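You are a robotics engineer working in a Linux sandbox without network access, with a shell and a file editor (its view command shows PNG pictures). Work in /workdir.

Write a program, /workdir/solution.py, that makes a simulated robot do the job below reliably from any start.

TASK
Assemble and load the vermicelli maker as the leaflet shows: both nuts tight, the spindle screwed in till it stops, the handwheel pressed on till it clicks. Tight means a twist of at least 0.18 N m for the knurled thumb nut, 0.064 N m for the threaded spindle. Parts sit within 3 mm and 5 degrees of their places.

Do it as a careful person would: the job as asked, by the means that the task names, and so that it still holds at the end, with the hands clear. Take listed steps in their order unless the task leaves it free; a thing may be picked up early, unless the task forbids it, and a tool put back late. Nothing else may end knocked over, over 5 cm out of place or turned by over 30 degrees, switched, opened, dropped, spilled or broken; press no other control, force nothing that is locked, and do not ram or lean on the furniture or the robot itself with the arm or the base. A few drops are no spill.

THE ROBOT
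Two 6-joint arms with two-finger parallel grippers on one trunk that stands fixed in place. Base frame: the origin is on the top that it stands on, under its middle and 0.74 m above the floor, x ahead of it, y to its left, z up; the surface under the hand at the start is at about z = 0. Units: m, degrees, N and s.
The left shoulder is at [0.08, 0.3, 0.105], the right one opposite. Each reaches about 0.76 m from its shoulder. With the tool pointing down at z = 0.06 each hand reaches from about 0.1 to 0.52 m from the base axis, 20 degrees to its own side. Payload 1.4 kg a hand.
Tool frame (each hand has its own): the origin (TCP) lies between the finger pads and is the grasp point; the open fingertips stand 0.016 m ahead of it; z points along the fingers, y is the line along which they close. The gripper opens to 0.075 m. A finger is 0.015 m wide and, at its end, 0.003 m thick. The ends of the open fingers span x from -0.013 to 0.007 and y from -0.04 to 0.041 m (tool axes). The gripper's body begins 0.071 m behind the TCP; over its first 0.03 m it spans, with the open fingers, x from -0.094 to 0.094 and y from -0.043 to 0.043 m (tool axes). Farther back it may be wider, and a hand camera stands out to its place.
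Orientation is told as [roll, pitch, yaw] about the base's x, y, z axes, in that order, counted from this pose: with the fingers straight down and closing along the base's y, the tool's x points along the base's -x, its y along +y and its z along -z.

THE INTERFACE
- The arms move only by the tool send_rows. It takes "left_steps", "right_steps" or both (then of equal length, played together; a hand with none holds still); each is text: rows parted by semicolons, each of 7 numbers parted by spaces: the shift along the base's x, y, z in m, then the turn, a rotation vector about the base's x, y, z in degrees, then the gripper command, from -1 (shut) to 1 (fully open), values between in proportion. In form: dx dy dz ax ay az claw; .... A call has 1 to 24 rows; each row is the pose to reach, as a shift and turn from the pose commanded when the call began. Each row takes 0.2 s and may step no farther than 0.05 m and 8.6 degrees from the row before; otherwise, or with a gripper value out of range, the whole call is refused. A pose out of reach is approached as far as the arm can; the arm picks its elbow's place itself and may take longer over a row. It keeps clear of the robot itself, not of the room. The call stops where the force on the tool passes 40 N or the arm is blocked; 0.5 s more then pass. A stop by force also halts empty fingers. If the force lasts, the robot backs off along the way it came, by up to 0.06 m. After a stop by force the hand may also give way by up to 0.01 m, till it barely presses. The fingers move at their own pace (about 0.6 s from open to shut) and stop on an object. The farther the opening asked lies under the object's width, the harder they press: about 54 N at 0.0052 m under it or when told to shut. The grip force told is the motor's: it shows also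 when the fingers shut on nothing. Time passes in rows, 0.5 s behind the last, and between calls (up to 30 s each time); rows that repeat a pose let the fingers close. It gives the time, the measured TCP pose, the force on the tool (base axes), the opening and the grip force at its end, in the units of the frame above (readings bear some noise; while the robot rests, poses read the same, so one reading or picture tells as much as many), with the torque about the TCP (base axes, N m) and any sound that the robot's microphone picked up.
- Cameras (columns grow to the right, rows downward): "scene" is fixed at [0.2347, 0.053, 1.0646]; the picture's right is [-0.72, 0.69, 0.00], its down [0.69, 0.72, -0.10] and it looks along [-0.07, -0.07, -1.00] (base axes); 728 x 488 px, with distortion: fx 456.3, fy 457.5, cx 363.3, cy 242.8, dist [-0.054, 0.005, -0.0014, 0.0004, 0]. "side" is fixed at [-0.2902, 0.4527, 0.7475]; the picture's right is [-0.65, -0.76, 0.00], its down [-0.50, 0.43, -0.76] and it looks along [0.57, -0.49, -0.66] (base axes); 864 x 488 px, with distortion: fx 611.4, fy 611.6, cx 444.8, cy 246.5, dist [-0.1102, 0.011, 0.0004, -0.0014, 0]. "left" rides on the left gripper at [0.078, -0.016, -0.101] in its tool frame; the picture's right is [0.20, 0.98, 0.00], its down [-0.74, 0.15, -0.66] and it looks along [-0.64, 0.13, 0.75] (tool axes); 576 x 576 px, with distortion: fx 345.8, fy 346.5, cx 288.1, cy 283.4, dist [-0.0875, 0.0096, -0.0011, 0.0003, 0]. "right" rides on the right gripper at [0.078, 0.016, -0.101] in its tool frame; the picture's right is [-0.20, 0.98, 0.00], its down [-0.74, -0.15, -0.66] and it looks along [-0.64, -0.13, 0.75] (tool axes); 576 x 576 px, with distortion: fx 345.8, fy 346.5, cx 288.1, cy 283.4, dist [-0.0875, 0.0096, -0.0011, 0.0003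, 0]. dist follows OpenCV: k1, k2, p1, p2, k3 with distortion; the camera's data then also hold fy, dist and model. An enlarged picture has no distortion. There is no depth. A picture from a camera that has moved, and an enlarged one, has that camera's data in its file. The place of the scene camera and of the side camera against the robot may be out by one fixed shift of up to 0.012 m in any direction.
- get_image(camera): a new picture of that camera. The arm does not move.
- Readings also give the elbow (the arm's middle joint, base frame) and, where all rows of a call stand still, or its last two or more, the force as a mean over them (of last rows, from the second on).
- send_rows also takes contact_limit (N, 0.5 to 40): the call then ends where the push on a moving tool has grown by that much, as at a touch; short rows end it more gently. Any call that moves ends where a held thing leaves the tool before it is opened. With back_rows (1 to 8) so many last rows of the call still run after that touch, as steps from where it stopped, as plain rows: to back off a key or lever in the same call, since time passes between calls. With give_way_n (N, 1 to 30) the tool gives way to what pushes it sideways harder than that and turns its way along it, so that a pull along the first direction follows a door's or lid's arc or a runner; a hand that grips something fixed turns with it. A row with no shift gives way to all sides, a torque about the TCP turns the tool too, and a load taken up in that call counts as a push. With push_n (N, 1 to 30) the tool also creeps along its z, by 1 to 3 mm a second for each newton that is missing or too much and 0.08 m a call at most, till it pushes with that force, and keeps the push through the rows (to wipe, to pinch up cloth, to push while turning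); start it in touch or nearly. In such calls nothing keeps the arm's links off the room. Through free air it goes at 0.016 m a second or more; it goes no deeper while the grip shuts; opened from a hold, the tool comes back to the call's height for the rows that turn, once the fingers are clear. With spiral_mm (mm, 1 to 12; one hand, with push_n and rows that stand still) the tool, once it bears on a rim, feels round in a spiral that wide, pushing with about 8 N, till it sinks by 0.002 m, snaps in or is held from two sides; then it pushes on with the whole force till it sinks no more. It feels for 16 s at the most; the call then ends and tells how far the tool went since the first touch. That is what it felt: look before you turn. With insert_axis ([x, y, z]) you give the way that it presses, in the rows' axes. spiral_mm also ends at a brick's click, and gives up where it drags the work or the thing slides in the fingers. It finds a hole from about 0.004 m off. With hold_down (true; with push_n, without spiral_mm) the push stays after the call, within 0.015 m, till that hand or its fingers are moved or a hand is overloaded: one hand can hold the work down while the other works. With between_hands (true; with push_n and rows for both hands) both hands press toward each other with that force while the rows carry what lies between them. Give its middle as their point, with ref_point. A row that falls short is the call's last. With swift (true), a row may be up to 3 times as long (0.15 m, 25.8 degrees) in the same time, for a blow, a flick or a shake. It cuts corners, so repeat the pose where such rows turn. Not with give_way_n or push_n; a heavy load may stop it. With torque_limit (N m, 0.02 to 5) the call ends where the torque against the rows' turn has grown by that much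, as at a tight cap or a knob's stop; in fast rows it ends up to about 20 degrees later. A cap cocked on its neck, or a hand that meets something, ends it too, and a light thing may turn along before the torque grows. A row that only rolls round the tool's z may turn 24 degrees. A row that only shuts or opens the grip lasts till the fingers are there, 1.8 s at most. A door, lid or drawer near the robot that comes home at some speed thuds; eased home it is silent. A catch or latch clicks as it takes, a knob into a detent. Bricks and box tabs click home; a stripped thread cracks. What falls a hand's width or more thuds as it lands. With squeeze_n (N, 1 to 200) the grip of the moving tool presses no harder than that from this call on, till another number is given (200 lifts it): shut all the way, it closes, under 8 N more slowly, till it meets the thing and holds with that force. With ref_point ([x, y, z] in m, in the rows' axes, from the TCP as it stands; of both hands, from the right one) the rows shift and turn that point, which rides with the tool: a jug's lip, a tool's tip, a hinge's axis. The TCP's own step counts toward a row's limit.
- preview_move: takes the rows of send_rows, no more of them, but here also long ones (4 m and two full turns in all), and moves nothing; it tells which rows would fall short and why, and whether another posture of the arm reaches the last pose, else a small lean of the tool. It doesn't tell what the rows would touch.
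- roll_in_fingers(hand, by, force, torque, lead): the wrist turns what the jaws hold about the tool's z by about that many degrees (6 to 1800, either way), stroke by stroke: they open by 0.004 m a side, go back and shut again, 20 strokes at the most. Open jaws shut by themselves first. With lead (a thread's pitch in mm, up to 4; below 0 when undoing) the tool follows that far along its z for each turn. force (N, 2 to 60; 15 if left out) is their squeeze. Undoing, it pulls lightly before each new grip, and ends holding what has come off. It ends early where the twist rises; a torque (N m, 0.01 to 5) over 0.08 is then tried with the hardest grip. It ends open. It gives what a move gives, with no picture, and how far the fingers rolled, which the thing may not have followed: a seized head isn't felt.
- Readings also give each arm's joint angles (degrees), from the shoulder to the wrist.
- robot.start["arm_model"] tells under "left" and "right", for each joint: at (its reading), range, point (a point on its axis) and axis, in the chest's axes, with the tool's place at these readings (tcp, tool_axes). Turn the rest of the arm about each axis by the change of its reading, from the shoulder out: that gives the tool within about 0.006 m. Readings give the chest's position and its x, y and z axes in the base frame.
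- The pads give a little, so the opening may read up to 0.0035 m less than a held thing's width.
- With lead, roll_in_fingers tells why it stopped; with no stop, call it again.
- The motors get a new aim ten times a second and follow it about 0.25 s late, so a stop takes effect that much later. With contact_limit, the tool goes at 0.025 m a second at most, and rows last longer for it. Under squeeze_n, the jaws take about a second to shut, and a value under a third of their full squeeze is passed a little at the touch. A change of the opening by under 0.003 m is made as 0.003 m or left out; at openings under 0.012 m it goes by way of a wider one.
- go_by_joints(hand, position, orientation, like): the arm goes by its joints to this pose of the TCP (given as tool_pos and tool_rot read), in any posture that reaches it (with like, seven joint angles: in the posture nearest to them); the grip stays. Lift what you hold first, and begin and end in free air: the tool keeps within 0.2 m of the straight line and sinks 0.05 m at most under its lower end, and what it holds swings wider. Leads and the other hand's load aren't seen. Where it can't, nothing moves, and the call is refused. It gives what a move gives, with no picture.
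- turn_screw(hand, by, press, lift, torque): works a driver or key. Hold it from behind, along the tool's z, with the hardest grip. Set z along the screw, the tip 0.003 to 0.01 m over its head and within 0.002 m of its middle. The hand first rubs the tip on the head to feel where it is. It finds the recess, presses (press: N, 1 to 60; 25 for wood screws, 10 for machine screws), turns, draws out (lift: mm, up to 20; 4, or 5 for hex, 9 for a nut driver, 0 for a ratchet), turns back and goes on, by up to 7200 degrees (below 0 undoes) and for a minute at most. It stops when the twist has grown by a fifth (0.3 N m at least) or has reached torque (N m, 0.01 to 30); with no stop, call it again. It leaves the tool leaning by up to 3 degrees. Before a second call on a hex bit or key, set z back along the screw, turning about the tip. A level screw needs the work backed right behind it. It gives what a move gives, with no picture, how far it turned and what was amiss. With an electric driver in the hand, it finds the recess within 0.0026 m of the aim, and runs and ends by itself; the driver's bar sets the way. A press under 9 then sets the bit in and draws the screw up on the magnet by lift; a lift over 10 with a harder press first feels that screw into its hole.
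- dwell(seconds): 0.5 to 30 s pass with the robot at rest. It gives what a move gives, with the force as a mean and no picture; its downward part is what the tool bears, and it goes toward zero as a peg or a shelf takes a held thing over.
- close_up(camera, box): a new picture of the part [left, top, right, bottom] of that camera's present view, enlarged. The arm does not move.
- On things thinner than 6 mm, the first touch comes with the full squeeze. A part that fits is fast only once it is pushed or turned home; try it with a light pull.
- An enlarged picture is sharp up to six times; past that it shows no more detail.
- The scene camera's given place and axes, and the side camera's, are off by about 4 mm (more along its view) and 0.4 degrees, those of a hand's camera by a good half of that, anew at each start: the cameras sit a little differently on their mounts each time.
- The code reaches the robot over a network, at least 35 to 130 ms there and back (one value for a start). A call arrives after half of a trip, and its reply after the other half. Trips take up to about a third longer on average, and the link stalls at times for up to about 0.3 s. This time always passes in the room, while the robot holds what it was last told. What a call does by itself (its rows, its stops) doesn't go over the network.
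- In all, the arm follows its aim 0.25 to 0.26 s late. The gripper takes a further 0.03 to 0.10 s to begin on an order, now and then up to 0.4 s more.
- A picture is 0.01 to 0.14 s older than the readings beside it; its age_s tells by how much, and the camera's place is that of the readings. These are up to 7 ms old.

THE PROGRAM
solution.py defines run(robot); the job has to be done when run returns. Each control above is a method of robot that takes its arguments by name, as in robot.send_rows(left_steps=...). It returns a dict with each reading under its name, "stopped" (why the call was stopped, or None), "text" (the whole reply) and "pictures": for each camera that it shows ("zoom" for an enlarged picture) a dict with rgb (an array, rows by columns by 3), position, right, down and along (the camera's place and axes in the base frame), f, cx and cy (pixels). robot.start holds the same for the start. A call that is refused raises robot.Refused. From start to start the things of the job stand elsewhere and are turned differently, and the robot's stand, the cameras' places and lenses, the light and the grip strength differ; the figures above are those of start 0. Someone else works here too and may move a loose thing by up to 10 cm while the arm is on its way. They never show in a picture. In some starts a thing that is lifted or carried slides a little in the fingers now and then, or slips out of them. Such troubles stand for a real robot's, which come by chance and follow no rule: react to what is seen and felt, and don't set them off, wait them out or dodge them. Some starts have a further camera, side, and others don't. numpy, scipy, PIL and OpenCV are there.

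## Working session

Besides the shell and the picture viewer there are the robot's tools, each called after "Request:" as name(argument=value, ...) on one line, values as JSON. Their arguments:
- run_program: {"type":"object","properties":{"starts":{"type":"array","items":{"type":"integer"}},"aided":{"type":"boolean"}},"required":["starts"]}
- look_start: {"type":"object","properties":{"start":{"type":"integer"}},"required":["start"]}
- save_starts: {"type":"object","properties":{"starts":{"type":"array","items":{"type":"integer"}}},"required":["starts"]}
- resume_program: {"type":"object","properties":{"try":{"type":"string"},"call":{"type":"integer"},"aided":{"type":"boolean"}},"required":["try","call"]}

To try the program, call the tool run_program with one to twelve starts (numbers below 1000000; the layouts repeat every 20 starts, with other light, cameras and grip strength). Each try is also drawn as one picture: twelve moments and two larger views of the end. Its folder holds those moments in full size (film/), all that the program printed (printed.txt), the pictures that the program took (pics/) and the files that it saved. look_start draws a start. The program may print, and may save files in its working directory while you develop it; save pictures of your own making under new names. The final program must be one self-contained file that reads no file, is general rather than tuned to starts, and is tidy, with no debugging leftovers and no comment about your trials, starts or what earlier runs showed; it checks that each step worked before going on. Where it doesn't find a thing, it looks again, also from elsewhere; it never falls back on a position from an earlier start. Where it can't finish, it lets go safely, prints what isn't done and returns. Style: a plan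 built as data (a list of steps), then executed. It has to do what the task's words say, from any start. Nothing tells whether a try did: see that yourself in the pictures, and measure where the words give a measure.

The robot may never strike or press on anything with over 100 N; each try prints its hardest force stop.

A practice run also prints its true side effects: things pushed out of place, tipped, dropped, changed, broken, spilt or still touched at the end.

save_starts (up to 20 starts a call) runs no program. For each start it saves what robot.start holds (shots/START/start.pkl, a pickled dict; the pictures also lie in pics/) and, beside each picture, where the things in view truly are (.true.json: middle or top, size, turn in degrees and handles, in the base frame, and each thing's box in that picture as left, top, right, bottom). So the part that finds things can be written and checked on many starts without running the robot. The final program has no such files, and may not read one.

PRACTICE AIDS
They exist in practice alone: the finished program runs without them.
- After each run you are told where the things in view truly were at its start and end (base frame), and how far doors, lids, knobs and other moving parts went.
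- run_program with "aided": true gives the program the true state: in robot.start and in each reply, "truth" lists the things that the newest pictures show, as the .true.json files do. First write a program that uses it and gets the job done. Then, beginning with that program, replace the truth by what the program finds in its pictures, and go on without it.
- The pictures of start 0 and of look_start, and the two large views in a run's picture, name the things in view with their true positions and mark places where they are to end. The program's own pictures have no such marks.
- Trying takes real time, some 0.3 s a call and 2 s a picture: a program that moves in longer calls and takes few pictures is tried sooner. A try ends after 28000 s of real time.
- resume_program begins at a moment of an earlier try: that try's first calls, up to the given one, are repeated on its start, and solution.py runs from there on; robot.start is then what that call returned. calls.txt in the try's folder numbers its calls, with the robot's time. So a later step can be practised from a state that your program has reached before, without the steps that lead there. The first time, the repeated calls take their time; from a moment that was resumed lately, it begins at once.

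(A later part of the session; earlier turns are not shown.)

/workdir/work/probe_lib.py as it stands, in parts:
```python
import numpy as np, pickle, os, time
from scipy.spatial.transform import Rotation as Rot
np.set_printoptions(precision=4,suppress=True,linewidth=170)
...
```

Request:
run_program(starts=[6], aided=true)

```text
start 6: the program ran to its end; ended at 35 s after 60 calls; force stops 0; side effects: none; picture: runs/004_start6/film.png
truly, at the start (base frame, m): brass noodle die middle [0.2, 0.122, 0.017], turned 10.0 degrees; press barrel middle [0.184, 0.263, 0.042], turned 37.0 degrees; roll of rice dough middle [0.308, 0.266, 0.037], turned 167.0 degrees; press piston middle [0.327, 0.156, 0.02], turned -119.0 degrees; press crossbar middle [0.379, -0.255, 0.024], turned 94.0 degrees; knurled thumb nut middle [0.176, -0.295, 0.016], turned -74.0 degrees; knurled thumb nut middle [0.231, -0.398, 0.009], turned 3.0 degrees; threaded spindle middle [0.27, -0.35, 0.055], turned -90.0 degrees; press handwheel middle [0.287, -0.214, 0.021], turned 4.0 degrees; pink napkin middle [0.333, 0.398, 0.019], its own corners [[0.314, 0.342, 0.001], [0.227, 0.374, 0.017], [0.283, 0.443, 0.001], [0.459, 0.348, 0.006]], 26% lying open; spindle board middle [0.275, -0.275, 0.019], turned -90.0 degrees; barrel board middle [0.275, 0.165, 0.004], turned -90.0 degrees; vermicelli maker leaflet middle [0.521, -0.126, 0.133], turned -89.0 degrees; yellow t-shirt middle [0.341, -0.517, 0.032], its own corners (two of the hem, then the upper outer ends) [[0.239, -0.544, 0.002], [0.328, -0.559, 0.001], [0.414, -0.589, 0.003], [0.303, -0.424, 0.001]], the middle of its top edge [0.437, -0.483, 0.009], 23% lying open; vermicelli maker stand middle [0.21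, -0.055, 0.082], turned -90.0 degrees
truly, at the end (base frame, m): brass noodle die middle [0.2, 0.122, 0.017], turned 10.0 degrees; press barrel middle [0.184, 0.263, 0.042], turned 37.0 degrees; roll of rice dough middle [0.308, 0.266, 0.037], turned 167.0 degrees; press piston middle [0.327, 0.156, 0.02], turned -119.0 degrees; press crossbar middle [0.379, -0.255, 0.024], turned 94.0 degrees; knurled thumb nut middle [0.176, -0.295, 0.016], turned -74.0 degrees; knurled thumb nut middle [0.231, -0.398, 0.009], turned 3.0 degrees; threaded spindle middle [0.27, -0.35, 0.055], turned -90.0 degrees; press handwheel middle [0.287, -0.214, 0.021], turned 4.0 degrees; vermicelli maker stand middle [0.21, -0.055, 0.082], turned -90.0 degrees; pink napkin middle [0.333, 0.398, 0.019], its own corners [[0.314, 0.342, 0.001], [0.227, 0.374, 0.017], [0.283, 0.443, 0.001], [0.459, 0.348, 0.006]], 26% lying open; barrel board middle [0.275, 0.165, 0.004], turned -90.0 degrees; spindle board middle [0.275, -0.275, 0.019], turned -90.0 degrees; vermicelli maker leaflet middle [0.521, -0.126, 0.133], turned -89.0 degrees
8, 89.7, 0.1] None
left cmd [0.38 0.3  0.2 ] [  0. -25.   0.] err [-0.2 -1.4  0.4] [-0.5  0.3 -0. ] F [2.2, -0.1, 1.4] q [0.0, -0.7, 0.0, 88.8, 67.2, 89.6, 0.2] None
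right cmd [ 0.25 -0.5   0.24] [  0. -30. -45.] err [ 0.6  0.1 -1.7] [-0.4 -0.  -0.4] F [-0.2, 1.4, -1.4] q [-46.4, -12.3, 0.0, 91.5, 70.6, 89.7, -1.0] None
left cmd [0.25 0.5  0.24] [ -0. -30.  45.] err [ 15.9 -27.9  -3.2] [-4.1 -2.7 -7.2] F [6.9, -12.5, -2.6] q [-43.8, -12.8, 0.0, 92.0, 72.0, 82.9, -2.9] None
right cmd [ 0.25 -0.4   0.2 ] [  0. -30.   0.] err [ 2.5 -2.3  2.5] [-0.6 -0.6 -0.8] F [0.7, -1.3, 0.6] q [-34.4, -25.0, 0.0, 107.9, 70.7, 74.0, -30.1] None
right cmd [ 0.27  -0.35   0.145] [  0. -10.   0.] err [2.  0.4 4.6] [-0.2 -1.3  0.1] F [-1.8, -0.7, -1.2] q [-12.5, -12.4, 0.0, 109.1, 72.2, 87.7, -12.4] None
right cmd [ 0.27  -0.35   0.125] [  0. -10.   0.] err [0.1 1.4 3.6] [ 0.1 -0.2  0.1] F [-0.8, -0.6, 0.6] q [-12.3, -12.2, 0.0, 113.6, 68.6, 87.7, -12.2] None
right cmd [ 0.27 -0.35  0.15] [ -0. -35.  30.] err [ 2.2 -1.7  1.4] [-0.6 -0.2 -0.7] F [1.3, -0.4, 3.4] q [-26.4, -26.6, 0.0, 121.1, 63.6, 62.1, -50.4] None
right cmd [ 0.27 -0.35  0.13] [ -0. -35.  30.] err [-0.9 -0.5  0.5] [-0.3  0.5 -0.5] F [0.8, -0.1, 0.9] q [-26.5, -27.1, 0.0, 126.0, 60.2, 62.0, -50.7] None
right cmd [ 0.27 -0.35  0.15] [  0. -35. -40.] err [-1.1 -0.6 -3.2] [ 0.1 -0.2  0.4] F [-0.3, -0.5, -1.7] q [-4.5, -32.6, 0.0, 126.1, 56.5, 109.2, 30.0] None
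right cmd [ 0.27 -0.35  0.13] [  0. -35. -40.] err [ 0.3 -0.9  2. ] [0.1 0.  0.1] F [0.3, -0.2, 2.0] q [-4.5, -32.4, 0.0, 129.3, 53.5, 109.4, 30.4] None
right cmd [ 0.3  -0.35  0.2 ] [  0. -20.  10.] err [-0.6  0.7 -1.8] [-0.4  0.1 -0.1] F [-1.3, 0.8, -2.3] q [-12.8, -11.8, 0.0, 97.9, 75.3, 82.8, -21.5] None
right cmd [ 0.307 -0.214  0.071] [ 0.  0. 20.] err [-2.6 -1.1  2.7] [ 0.3  0.  -0.1] F [-0.5, -0.6, -0.1] q [19.1, 7.8, 0.0, 108.0, 64.1, 89.7, -0.8] None
right cmd [ 0.3  -0.25  0.21] [  0. -20.  10.] err [ 0.8  2.1 -4.2] [0.2 0.5 0.6] F [0.4, 1.3, -2.6] q [12.1, -11.1, 0.0, 95.8, 75.8, 90.3, 1.6] None
right cmd [ 0.24  -0.055  0.19 ] [  0. -10.   0.] err [-1.  -3.1 -1.7] [ 0.3 -0.1  0.2] F [0.0, -1.9, -1.8] q [51.3, 8.1, 0.0, 80.3, 85.0, 97.6, 50.7] None
right cmd [ 0.21  -0.055  0.2  ] [  0. -20.  60.] err [ 1.8 -0.7 -0.4] [-0.9  0.3 -0.7] F [0.7, 0.3, 1.0] q [58.2, -2.4, 0.0, 89.5, 73.8, 89.8, -1.1] None
right cmd [ 0.21  -0.055  0.2  ] [  0. -30.  20.] err [1.1 3.  0.4] [0.3 0.3 0.2] F [0.6, 1.3, 0.5] q [64.6, -7.6, 0.0, 95.7, 69.4, 110.1, 40.4] None
```

```bash
cd /workdir; cat > work/sheet.py <<'EOF'
import cv2,numpy as np
def sheet(ims,path,cols=3,w=576,labels=None):
    out=[]
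    for k,i in enumerate(ims):
        i=np.ascontiguousarray(i[:,:,::-1]); h=int(i.shape[0]*w/i.shape[1]); i=cv2.resize(i,(w,h),interpolation=cv2.INTER_AREA)
        if labels: cv2.putText(i,str(labels[k]),(5,20),0,.6,(0,0,255),2)
        out.append(i)
    H=max(i.shape[0] for i in out)
    out=[np.pad(i,((0,H-i.shape[0]),(0,0),(0,0))) for i in out]
    while len(out)%cols: out.append(np.zeros_like(out[0]))
    cv2.imwrite(path,np.vstack([np.hstack(out[k:k+cols]) for k in range(0,len(out),cols)]))
EOF
cd work; python3 - <<'EOF'
import pickle
from sheet import sheet
S=pickle.load(open('../runs/004_start6/shots.pkl','rb'))
lab=lambda idx:[f"{i} {S[i]['tag']}" for i in idx]
def sh(idx,p,**k): sheet([S[i]['pic']['rgb'] for i in idx],p,labels=lab(idx),**k)
print(len(S))
sh([0,1,len(S)-2,len(S)-1],'a.png',cols=2,w=864)
sh(list(range(2,18,2)),'b.png',cols=2,w=800)
sh(list(range(18,24)),'c.png',cols=2,w=800)
sh(list(range(24,32)),'d.png',cols=3)
sh(list(range(32,41)),'e.png',cols=3)
EOF
```

```text
43
```

View /workdir/work/a.png

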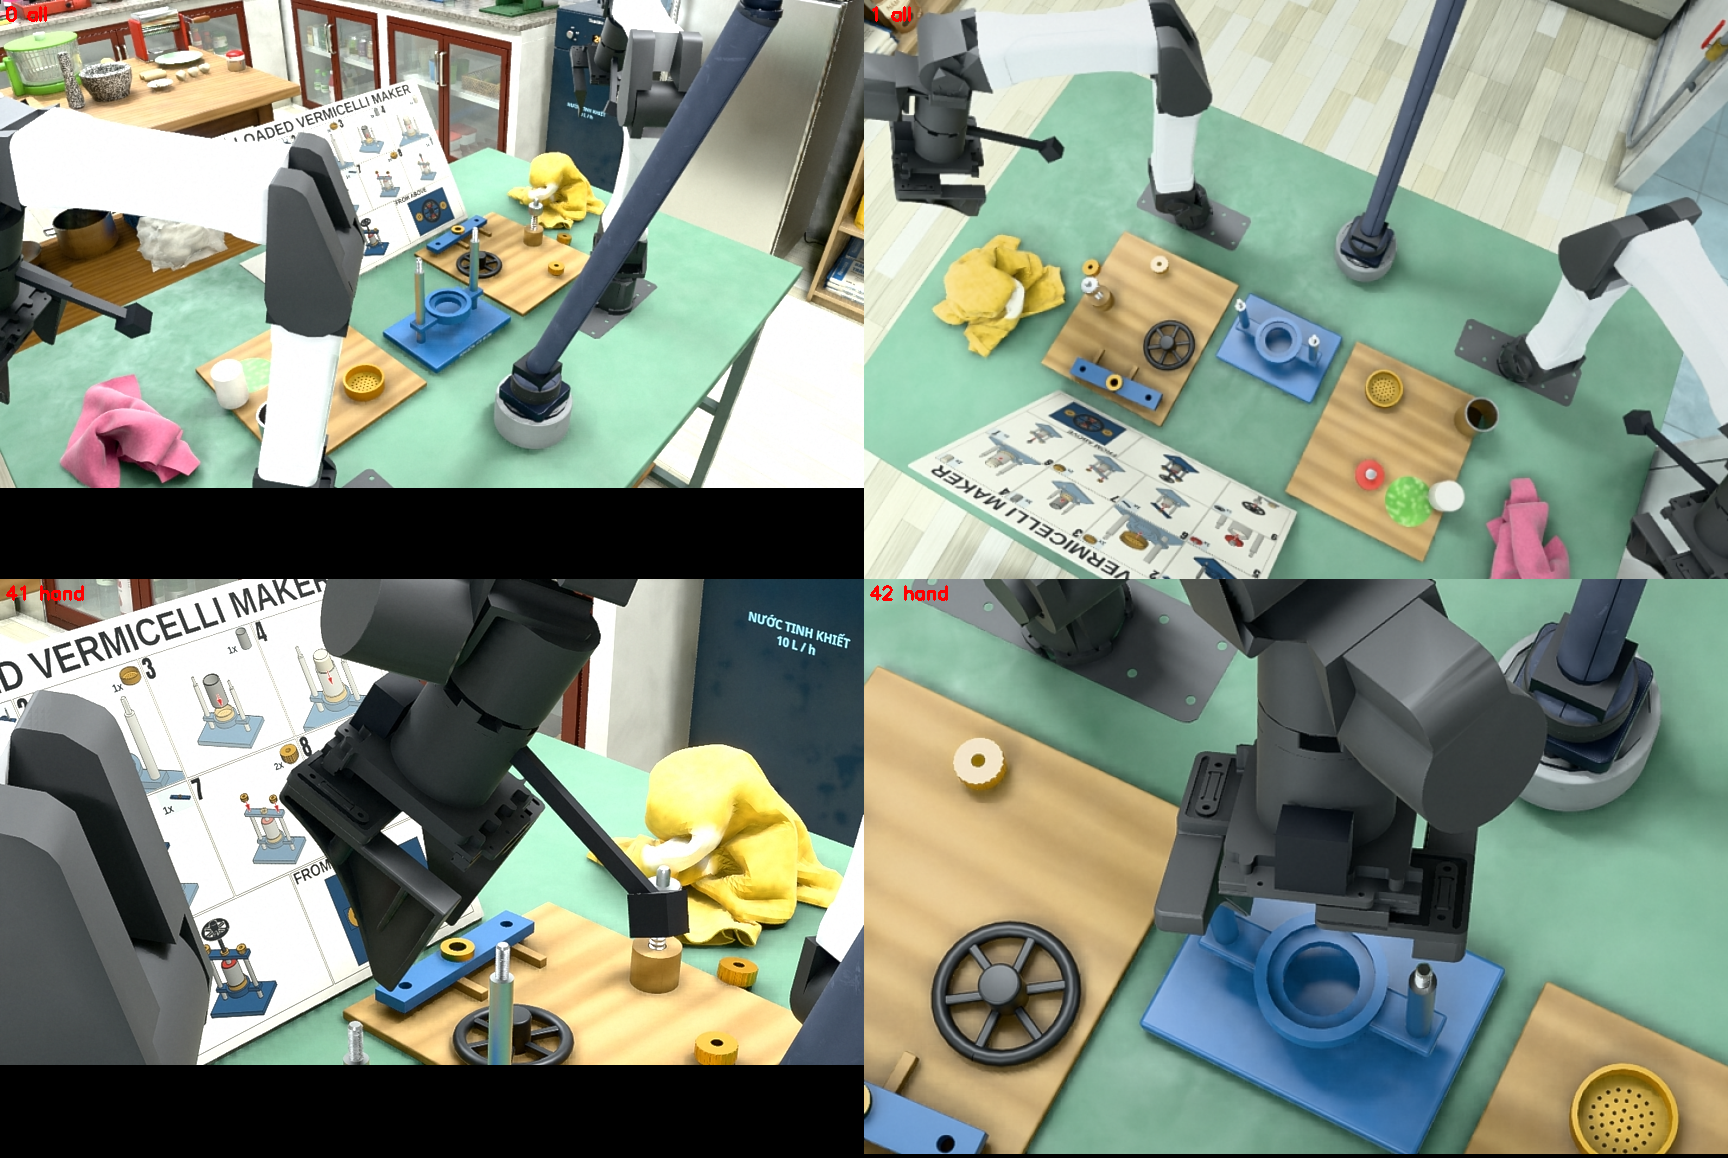

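View /workdir/work/b.png

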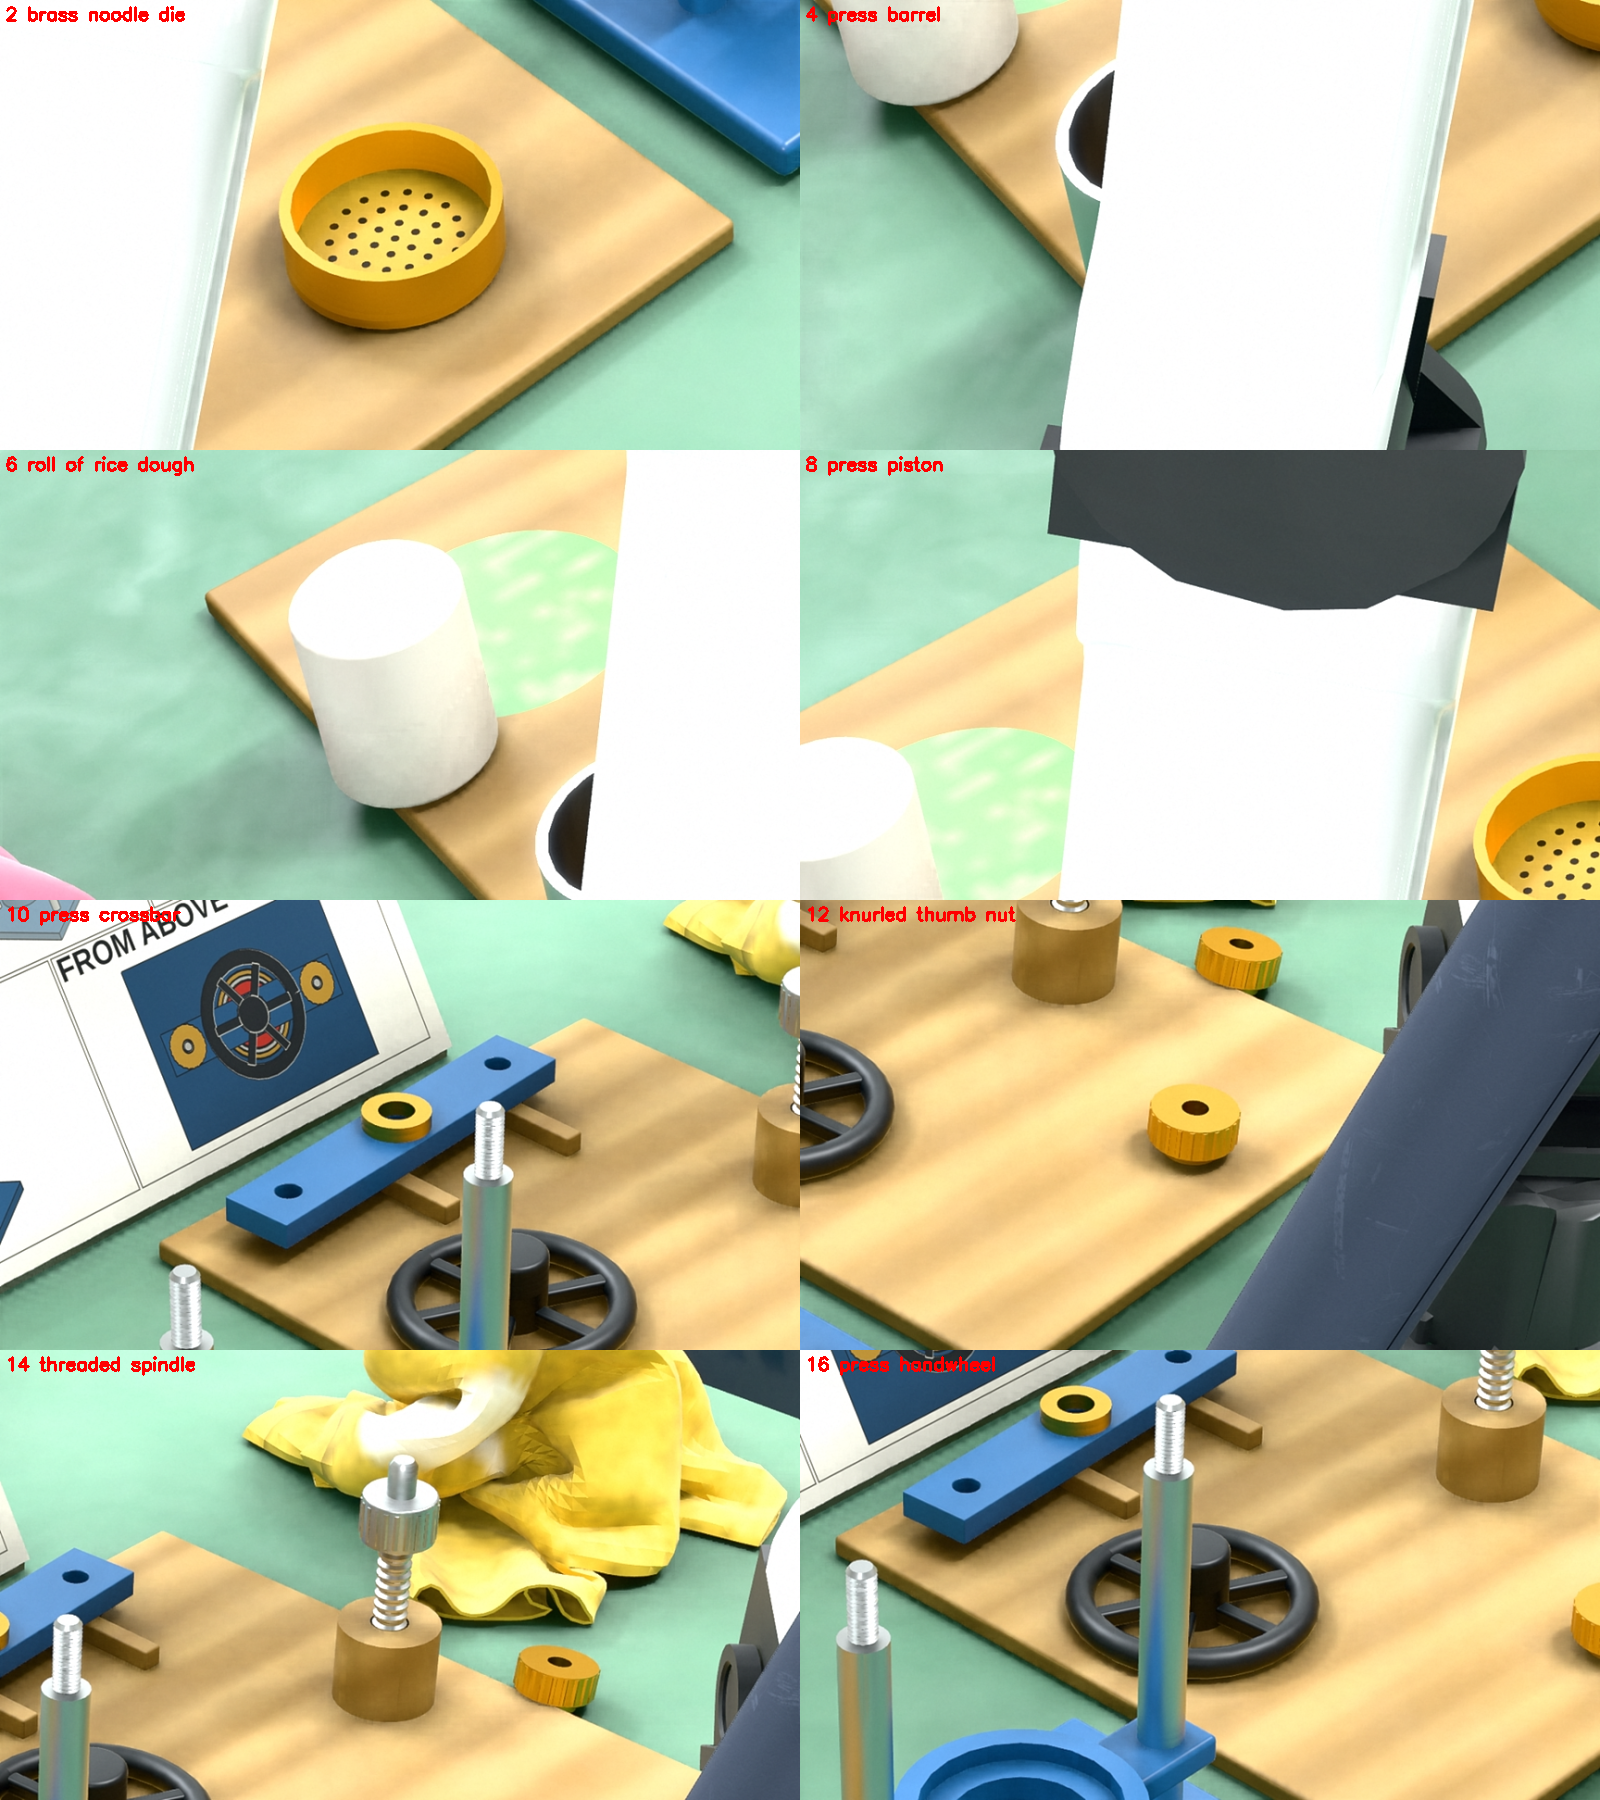

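View /workdir/work/d.png

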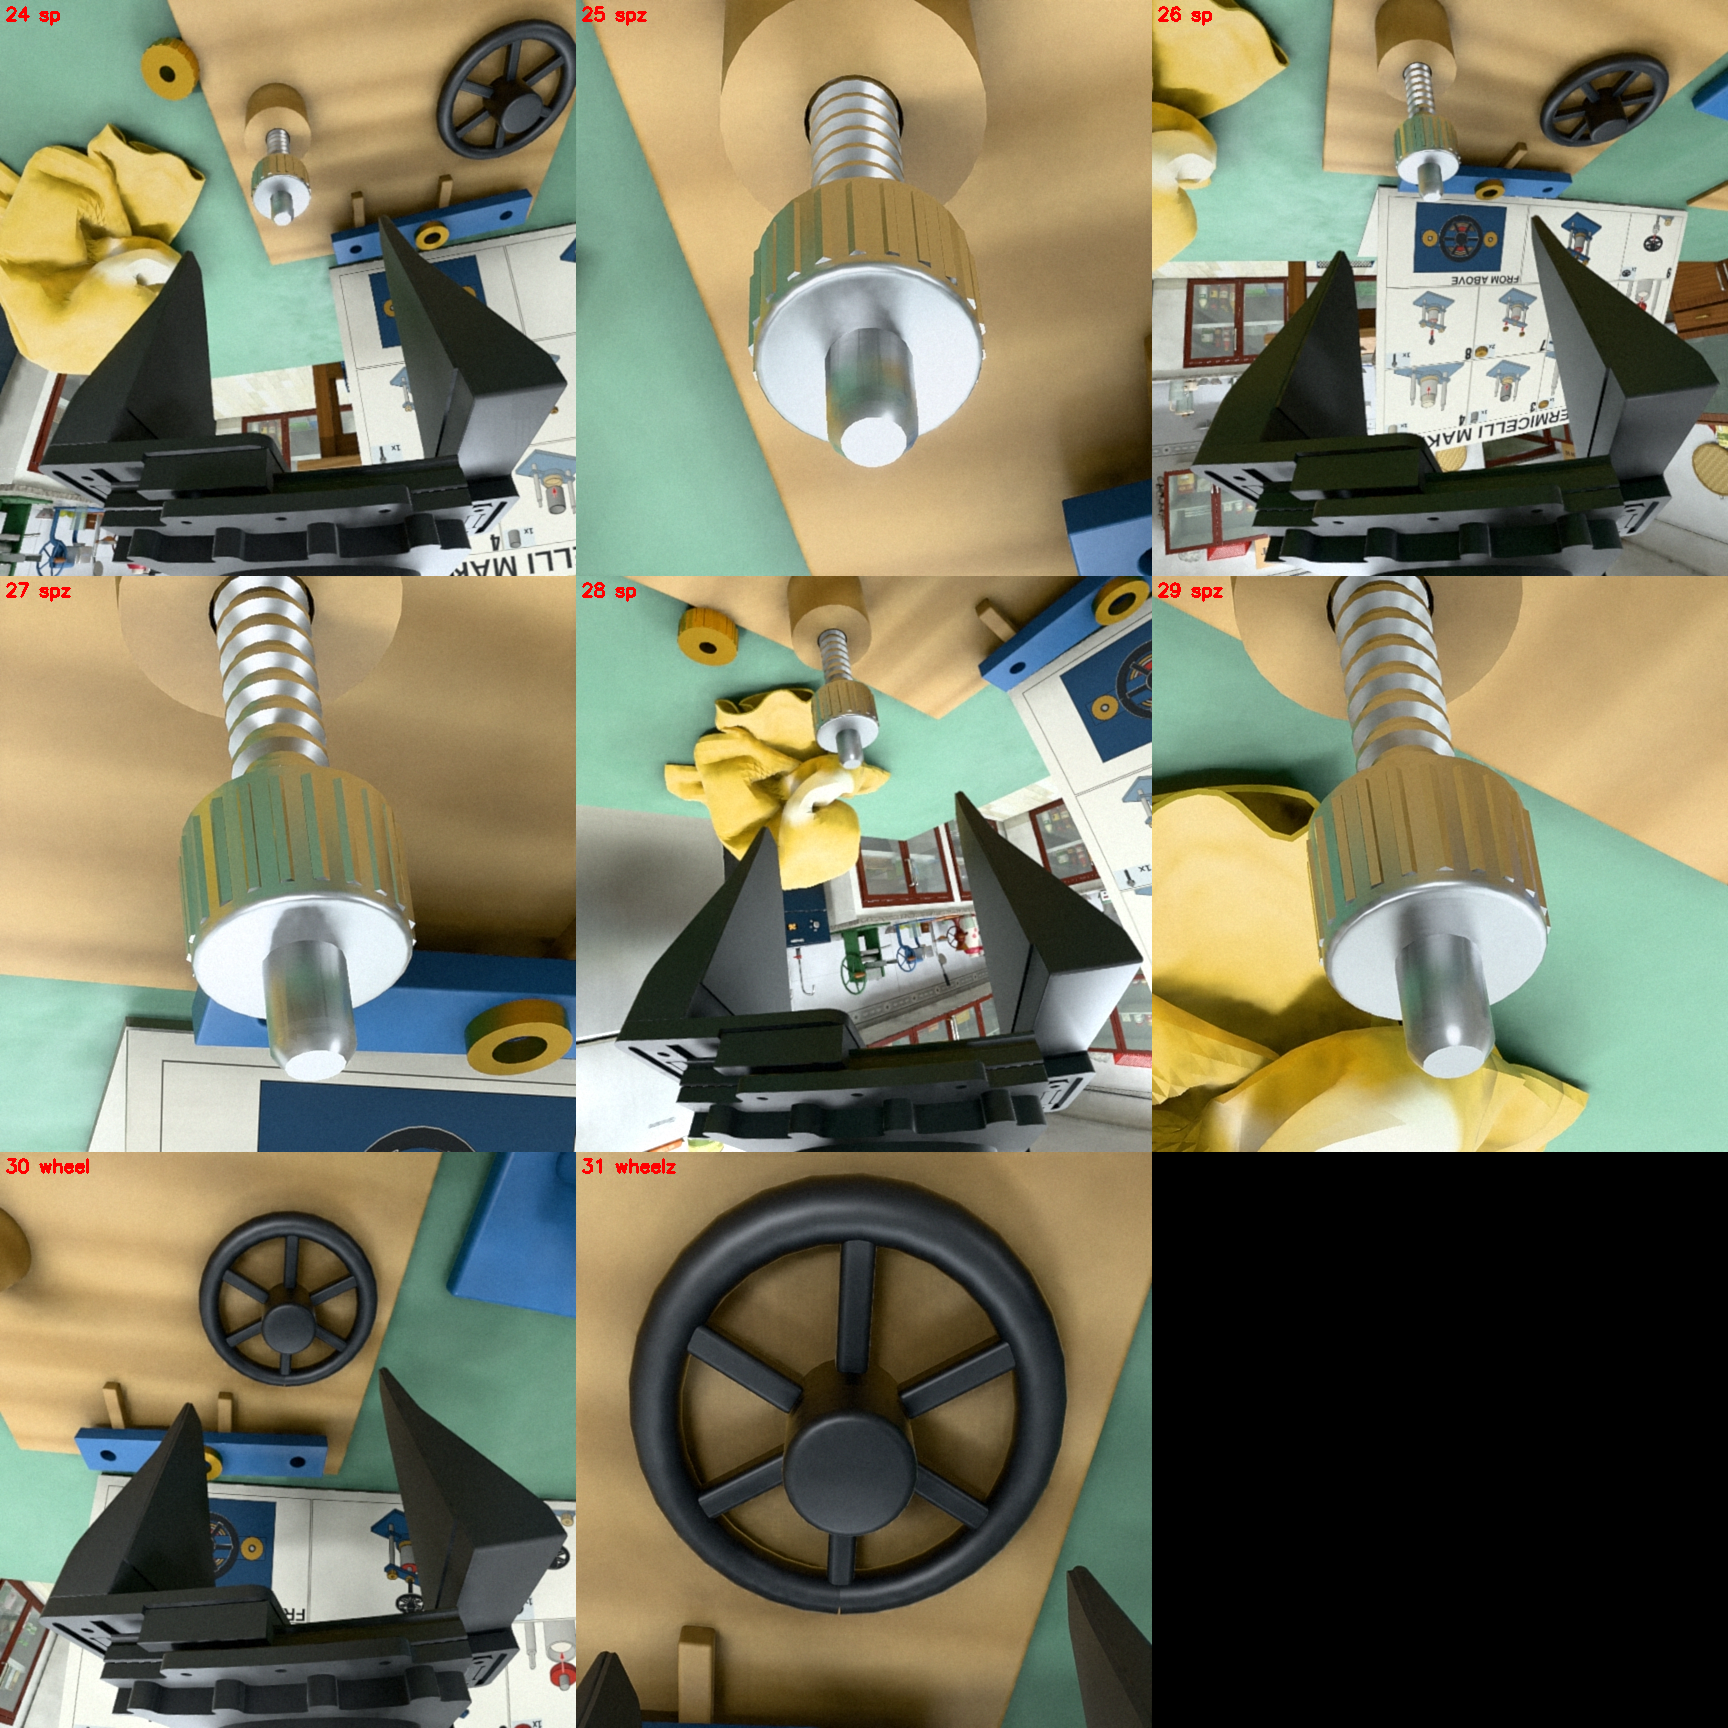

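View /workdir/work/e.png

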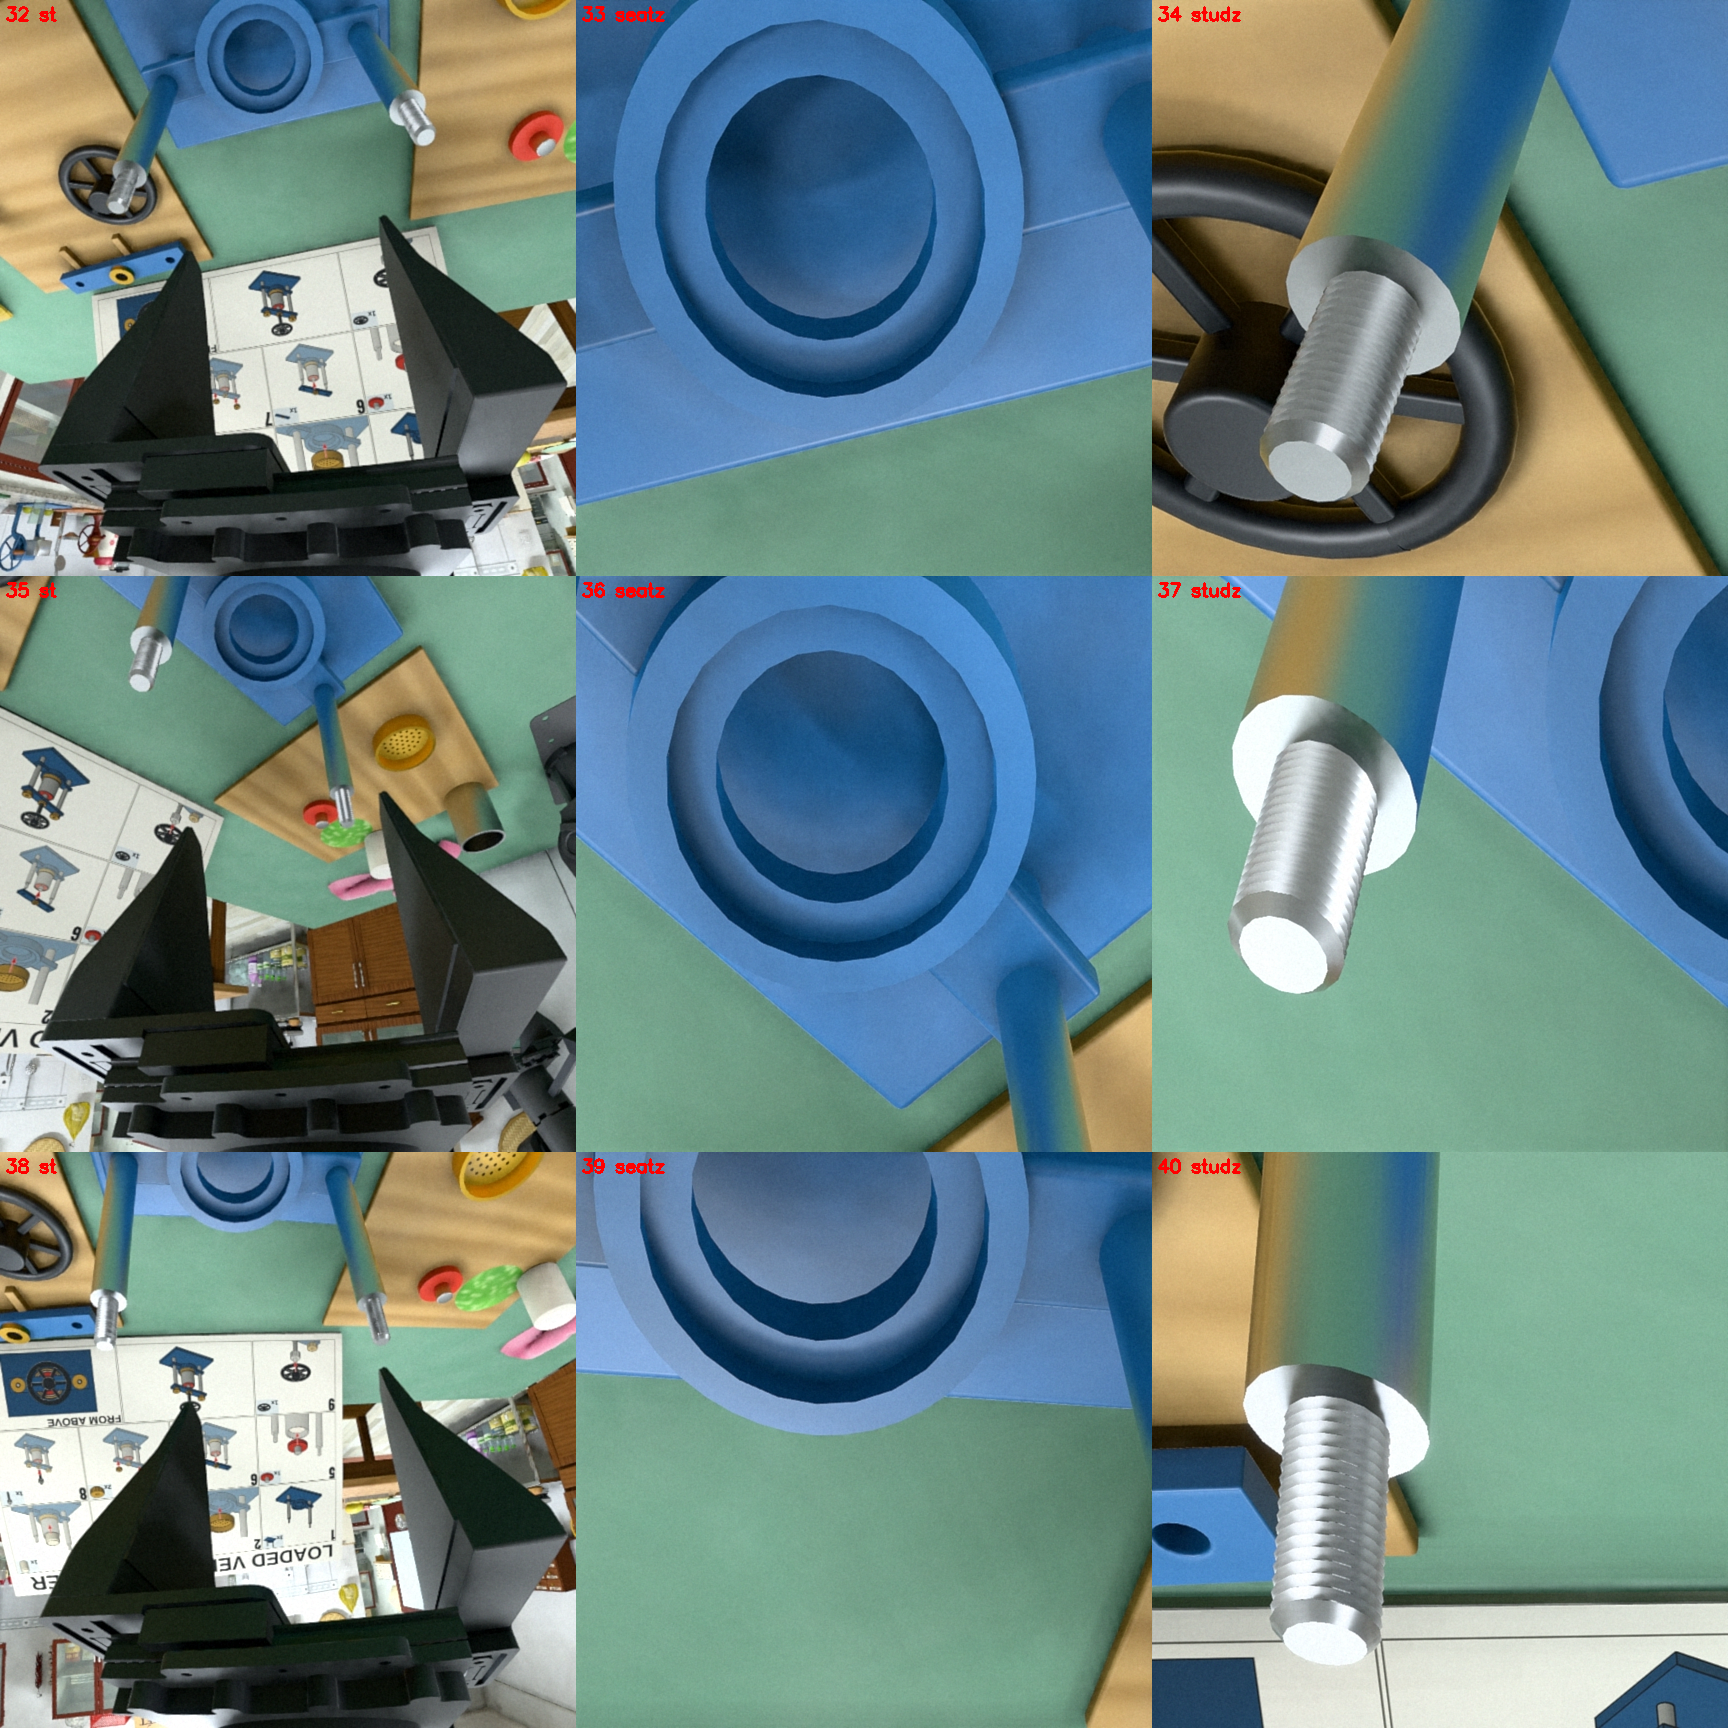

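```bash
cd /workdir/work
cat > p1_geom.py <<'EOF'
import cv2
import numpy as np
from scipy.spatial.transform import Rotation

UP = np.array([0.0, 0.0, 1.0])
TOOL_DOWN = np.diag([-1.0, 1.0, -1.0])


# ---------------------------------------------------------------- poses

def unit(v):
    v = np.asarray(v, float)
    return v / max(np.linalg.norm(v), 1e-12)


def rot(vector):
    """Rotation matrix of a rotation vector in degrees."""
    return cv2.Rodrigues(np.radians(np.asarray(vector, float)))[0]


def rotvec(matrix):
    return Rotation.from_matrix(matrix[:3, :3]).as_rotvec(degrees=True)


def pose(position=(0, 0, 0), rotation=None):
    out = np.eye(4)
    out[:3, 3] = position
    if rotation is not None:
        out[:3, :3] = rotation
    return out


def inv(T):
    return pose(-T[:3, :3].T @ T[:3, 3], T[:3, :3].T)


def apply(T, points):
    return np.asarray(points, float) @ T[:3, :3].T + T[:3, 3]


def shifted(T, shift):
    return pose(T[:3, 3] + shift, T[:3, :3])


def turned(T, vector, about=None):
    """T turned by a rotation vector (degrees, outer axes) about a point, by default its own origin."""
    about = T[:3, 3] if about is None else np.asarray(about, float)
    R = rot(vector)
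    return pose(about + R @ (T[:3, 3] - about), R @ T[:3, :3])


def swing(a, b):
    """The shortest rotation vector (degrees) that takes direction a to direction b."""
    axis = np.cross(a, b)
    return unit(axis) * np.degrees(np.arctan2(np.linalg.norm(axis), np.dot(a, b)))


def angle(a, b):
    return np.degrees(np.arctan2(np.linalg.norm(np.cross(a, b)), np.dot(a, b)))


def upright(position, axis=UP):
    return pose(position, rot(swing(UP, unit(axis))))


def leaning(yaw, lean):
    """Tool axes: fingers down, then leaning forward by lean, then heading turned by yaw."""
    return rot([0, 0, yaw]) @ rot([0, -lean, 0]) @ TOOL_DOWN


def wrap(degrees, period=360.0):
    return (degrees + period / 2) % period - period / 2
EOF
cat > p2_shape.py <<'EOF'


# ---------------------------------------------------------------- shapes

class Shape:
    """A thing as solids (which hide and collide) and the edges that a camera sees of it. Built in mm."""

    def __init__(self):
        self.tubes, self.hulls = [], []
        self.rings, self.limbs, self.lines, self.hoops = [], [], [], []

    def ring(self, z, r, at=(0, 0)):
        self.rings.append(np.array([*at, z, r]) / 1000)
        return self

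    def limb(self, z0, z1, r, at=(0, 0)):
        self.limbs.append(np.array([*at, z0, z1, r]) / 1000)
        return self

    def line(self, a, b):
        self.lines.append(np.array([a, b]) / 1000)
        return self

    def hoop(self, z, radius, thickness):
        self.hoops.append(np.array([z, radius, thickness]) / 1000)
        return self.tube(z - 0.7 * thickness, z + 0.7 * thickness, radius + 0.7 * thickness, radius - 0.7 * thickness)

    def tube(self, z0, z1, outer, inner=0.0, at=(0, 0)):
        self.tubes.append(np.array([*at, z0, z1, outer, inner]) / 1000)
        return self

    def round(self, z0, z1, outer, inner=0.0, at=(0, 0)):
        """A cylinder or tube with all its edges."""
        self.tube(z0, z1, outer, inner, at).limb(z0, z1, outer, at).ring(z0, outer, at).ring(z1, outer, at)
        return self.ring(z1, inner, at) if inner else self

    def hull(self, corners):
        self.hulls.append(np.unique(ConvexHull(np.array(corners) / 1000).equations.round(7), axis=0))
        return self

    def block(self, low, high, edges=True):
        corners = [np.array(c, float) for c in itertools.product(*zip(low, high))]
        for a, b in itertools.combinations(corners, 2):
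            if edges and np.count_nonzero(a != b) == 1:
                self.line(a, b)
        return self.hull(corners)

    def edges(self, eye, step):
        """Points along the edges and outlines as seen from eye, and their directions (own frame)."""
        points, ways = [], []

        def straight(a, b):
            n = int(np.clip(np.linalg.norm(b - a) / step, 2, 60))
            points.append(a + np.outer((np.arange(n) + 0.5) / n, b - a))
            ways.append(np.tile(unit(b - a), (n, 1)))

        def circle(r):
            n = int(np.clip(2 * np.pi * r / step, 12, 96))
            t = np.arange(n) * 2 * np.pi / n
            return np.c_[np.cos(t), np.sin(t), 0 * t], np.c_[-np.sin(t), np.cos(t), 0 * t]

        for x, y, z, r in self.rings:
            out, along = circle(r)
            points.append([x, y, z] + r * out)
            ways.append(along)
        for x, y, z0, z1, r in self.limbs:
            distance = np.hypot(eye[0] - x, eye[1] - y)
            if distance > 1.15 * r:
                for side in (-1, 1):
                    t = np.arctan2(eye[1] - y, eye[0] - x) + side * np.arccos(r / distance)
                    foot = np.array([x + r * np.cos(t), y + r * np.sin(t), z0])
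                    straight(foot, foot + (z1 - z0) * UP)
        for z, radius, r in self.hoops:
            out, along = circle(radius)
            core = z * UP + radius * out
            a, b = np.sum((eye - core) * out, axis=1), eye[2] - z
            for side in (-1, 1):
                t = np.arctan2(b, a) + side * np.arccos(np.clip(r / np.hypot(a, b), 0, 1))
                points.append(core + r * (np.cos(t)[:, None] * out + np.sin(t)[:, None] * UP))
                ways.append(along)
        for a, b in self.lines:
            straight(a, b)
        return np.vstack(points), np.vstack(ways)

    def hides(self, points, eye, grow):
        """Which points the solids, grown by so much, hide from eye (own frame)."""
        ray = eye - points
        hidden = np.zeros(len(points), bool)
        dz = np.where(np.abs(ray[:, 2]) < 1e-9, 1e-9, ray[:, 2])
        for x, y, z0, z1, outer, inner in self.tubes:
            ta, tb = (z0 - grow - points[:, 2]) / dz, (z1 + grow - points[:, 2]) / dz
            t0, t1 = np.maximum(np.minimum(ta, tb), 0), np.minimum(np.maximum(ta, tb), 1)
            p, d = points[:, :2] - (x, y), ray[:, :2]
            nearest = np.clip(-np.sum(p * d, axis=1) / (np.sum(d * d, axis=1) + 1e-12), t0, t1)
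            r0, r1, least = (np.linalg.norm(p + t[:, None] * d, axis=1) for t in (t0, t1, nearest))
            hidden |= (t0 < t1) & (least < outer + grow) & (np.maximum(r0, r1) > (inner - grow if inner else -1))
        for planes in self.hulls:
            height = points @ planes[:, :3].T + planes[:, 3] - grow
            rate = ray @ planes[:, :3].T
            t = -height / np.where(np.abs(rate) < 1e-12, 1e-12, rate)
            t0 = np.where(rate <= -1e-12, t, 0).max(axis=1, initial=0)
            t1 = np.where(rate > -1e-12, t, 1).min(axis=1, initial=1)
            hidden |= t0 < t1
        return hidden

    def distance(self, points):
        """How far each point is from the solids (own frame; below zero inside)."""
        best = np.full(len(points), 1.0)
        for x, y, z0, z1, outer, inner in self.tubes:
            r = np.hypot(points[:, 0] - x, points[:, 1] - y)
            dr = np.maximum(r - outer, inner - r if inner else -1.0)
            dz = np.maximum(z0 - points[:, 2], points[:, 2] - z1)
            best = np.minimum(best, np.hypot(np.maximum(dr, 0), np.maximum(dz, 0)) + np.minimum(np.maximum(dr, dz), 0))
        for planes in self.hulls:
            best = np.minimum(best, (points @ planes[:, :3].T + planes[:, 3]).max(axis=1))
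        return best
EOF
sed -i 's/^import cv2$/import itertools\n\nimport cv2/; s/^from scipy.spatial.transform/from scipy.spatial import ConvexHull\nfrom scipy.spatial.transform/' p1_geom.py
cat > dev.py <<'EOF'
import glob,pickle,json,sys
for f in sorted(glob.glob('/workdir/work/p[0-9]_*.py')):
    exec(compile(open(f).read(),f,'exec'))
from sheet import sheet
np.set_printoptions(precision=4,suppress=True,linewidth=170)
def load(p): return pickle.load(open(p,'rb'))
EOF
python3 - <<'EOF'
import pickle,cv2,numpy as np
S=pickle.load(open('../runs/004_start6/shots.pkl','rb'))
from sheet import sheet
idx=[3,5,9,13,18,19]
sheet([S[i]['pic']['rgb'] for i in idx],'a.png',labels=idx,cols=2,w=728)
for i in idx+[2,10,12,14,16]:
    p=S[i]['pic']; print(i,S[i]['tag'],p['f'],p['cx'],p['cy'],p['rgb'].shape)
EOF
```

```text
3 brass noodle die 3149.2 -49.3 -280.1 (485, 728, 3)
5 press barrel 3078.8 -493.3 -408.5 (485, 728, 3)
9 press piston 3113.6 18.7 -695.5 (485, 728, 3)
13 knurled thumb nut 3165.6 1064.8 333.6 (485, 728, 3)
18 stand 1873.9 417.1 96.5 (486, 864, 3)
19 seat 3659.3 403.3 -134.8 (486, 864, 3)
2 brass noodle die 3546.3 895.7 -549.1 (486, 864, 3)
10 press crossbar 3580.6 351.3 330.9 (486, 864, 3)
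12 knurled thumb nut 3643.3 -240.7 111.1 (486, 864, 3)
14 threaded spindle 3607.8 -105.9 400.4 (486, 864, 3)
16 press handwheel 3623.5 219.9 162.9 (486, 864, 3)
```

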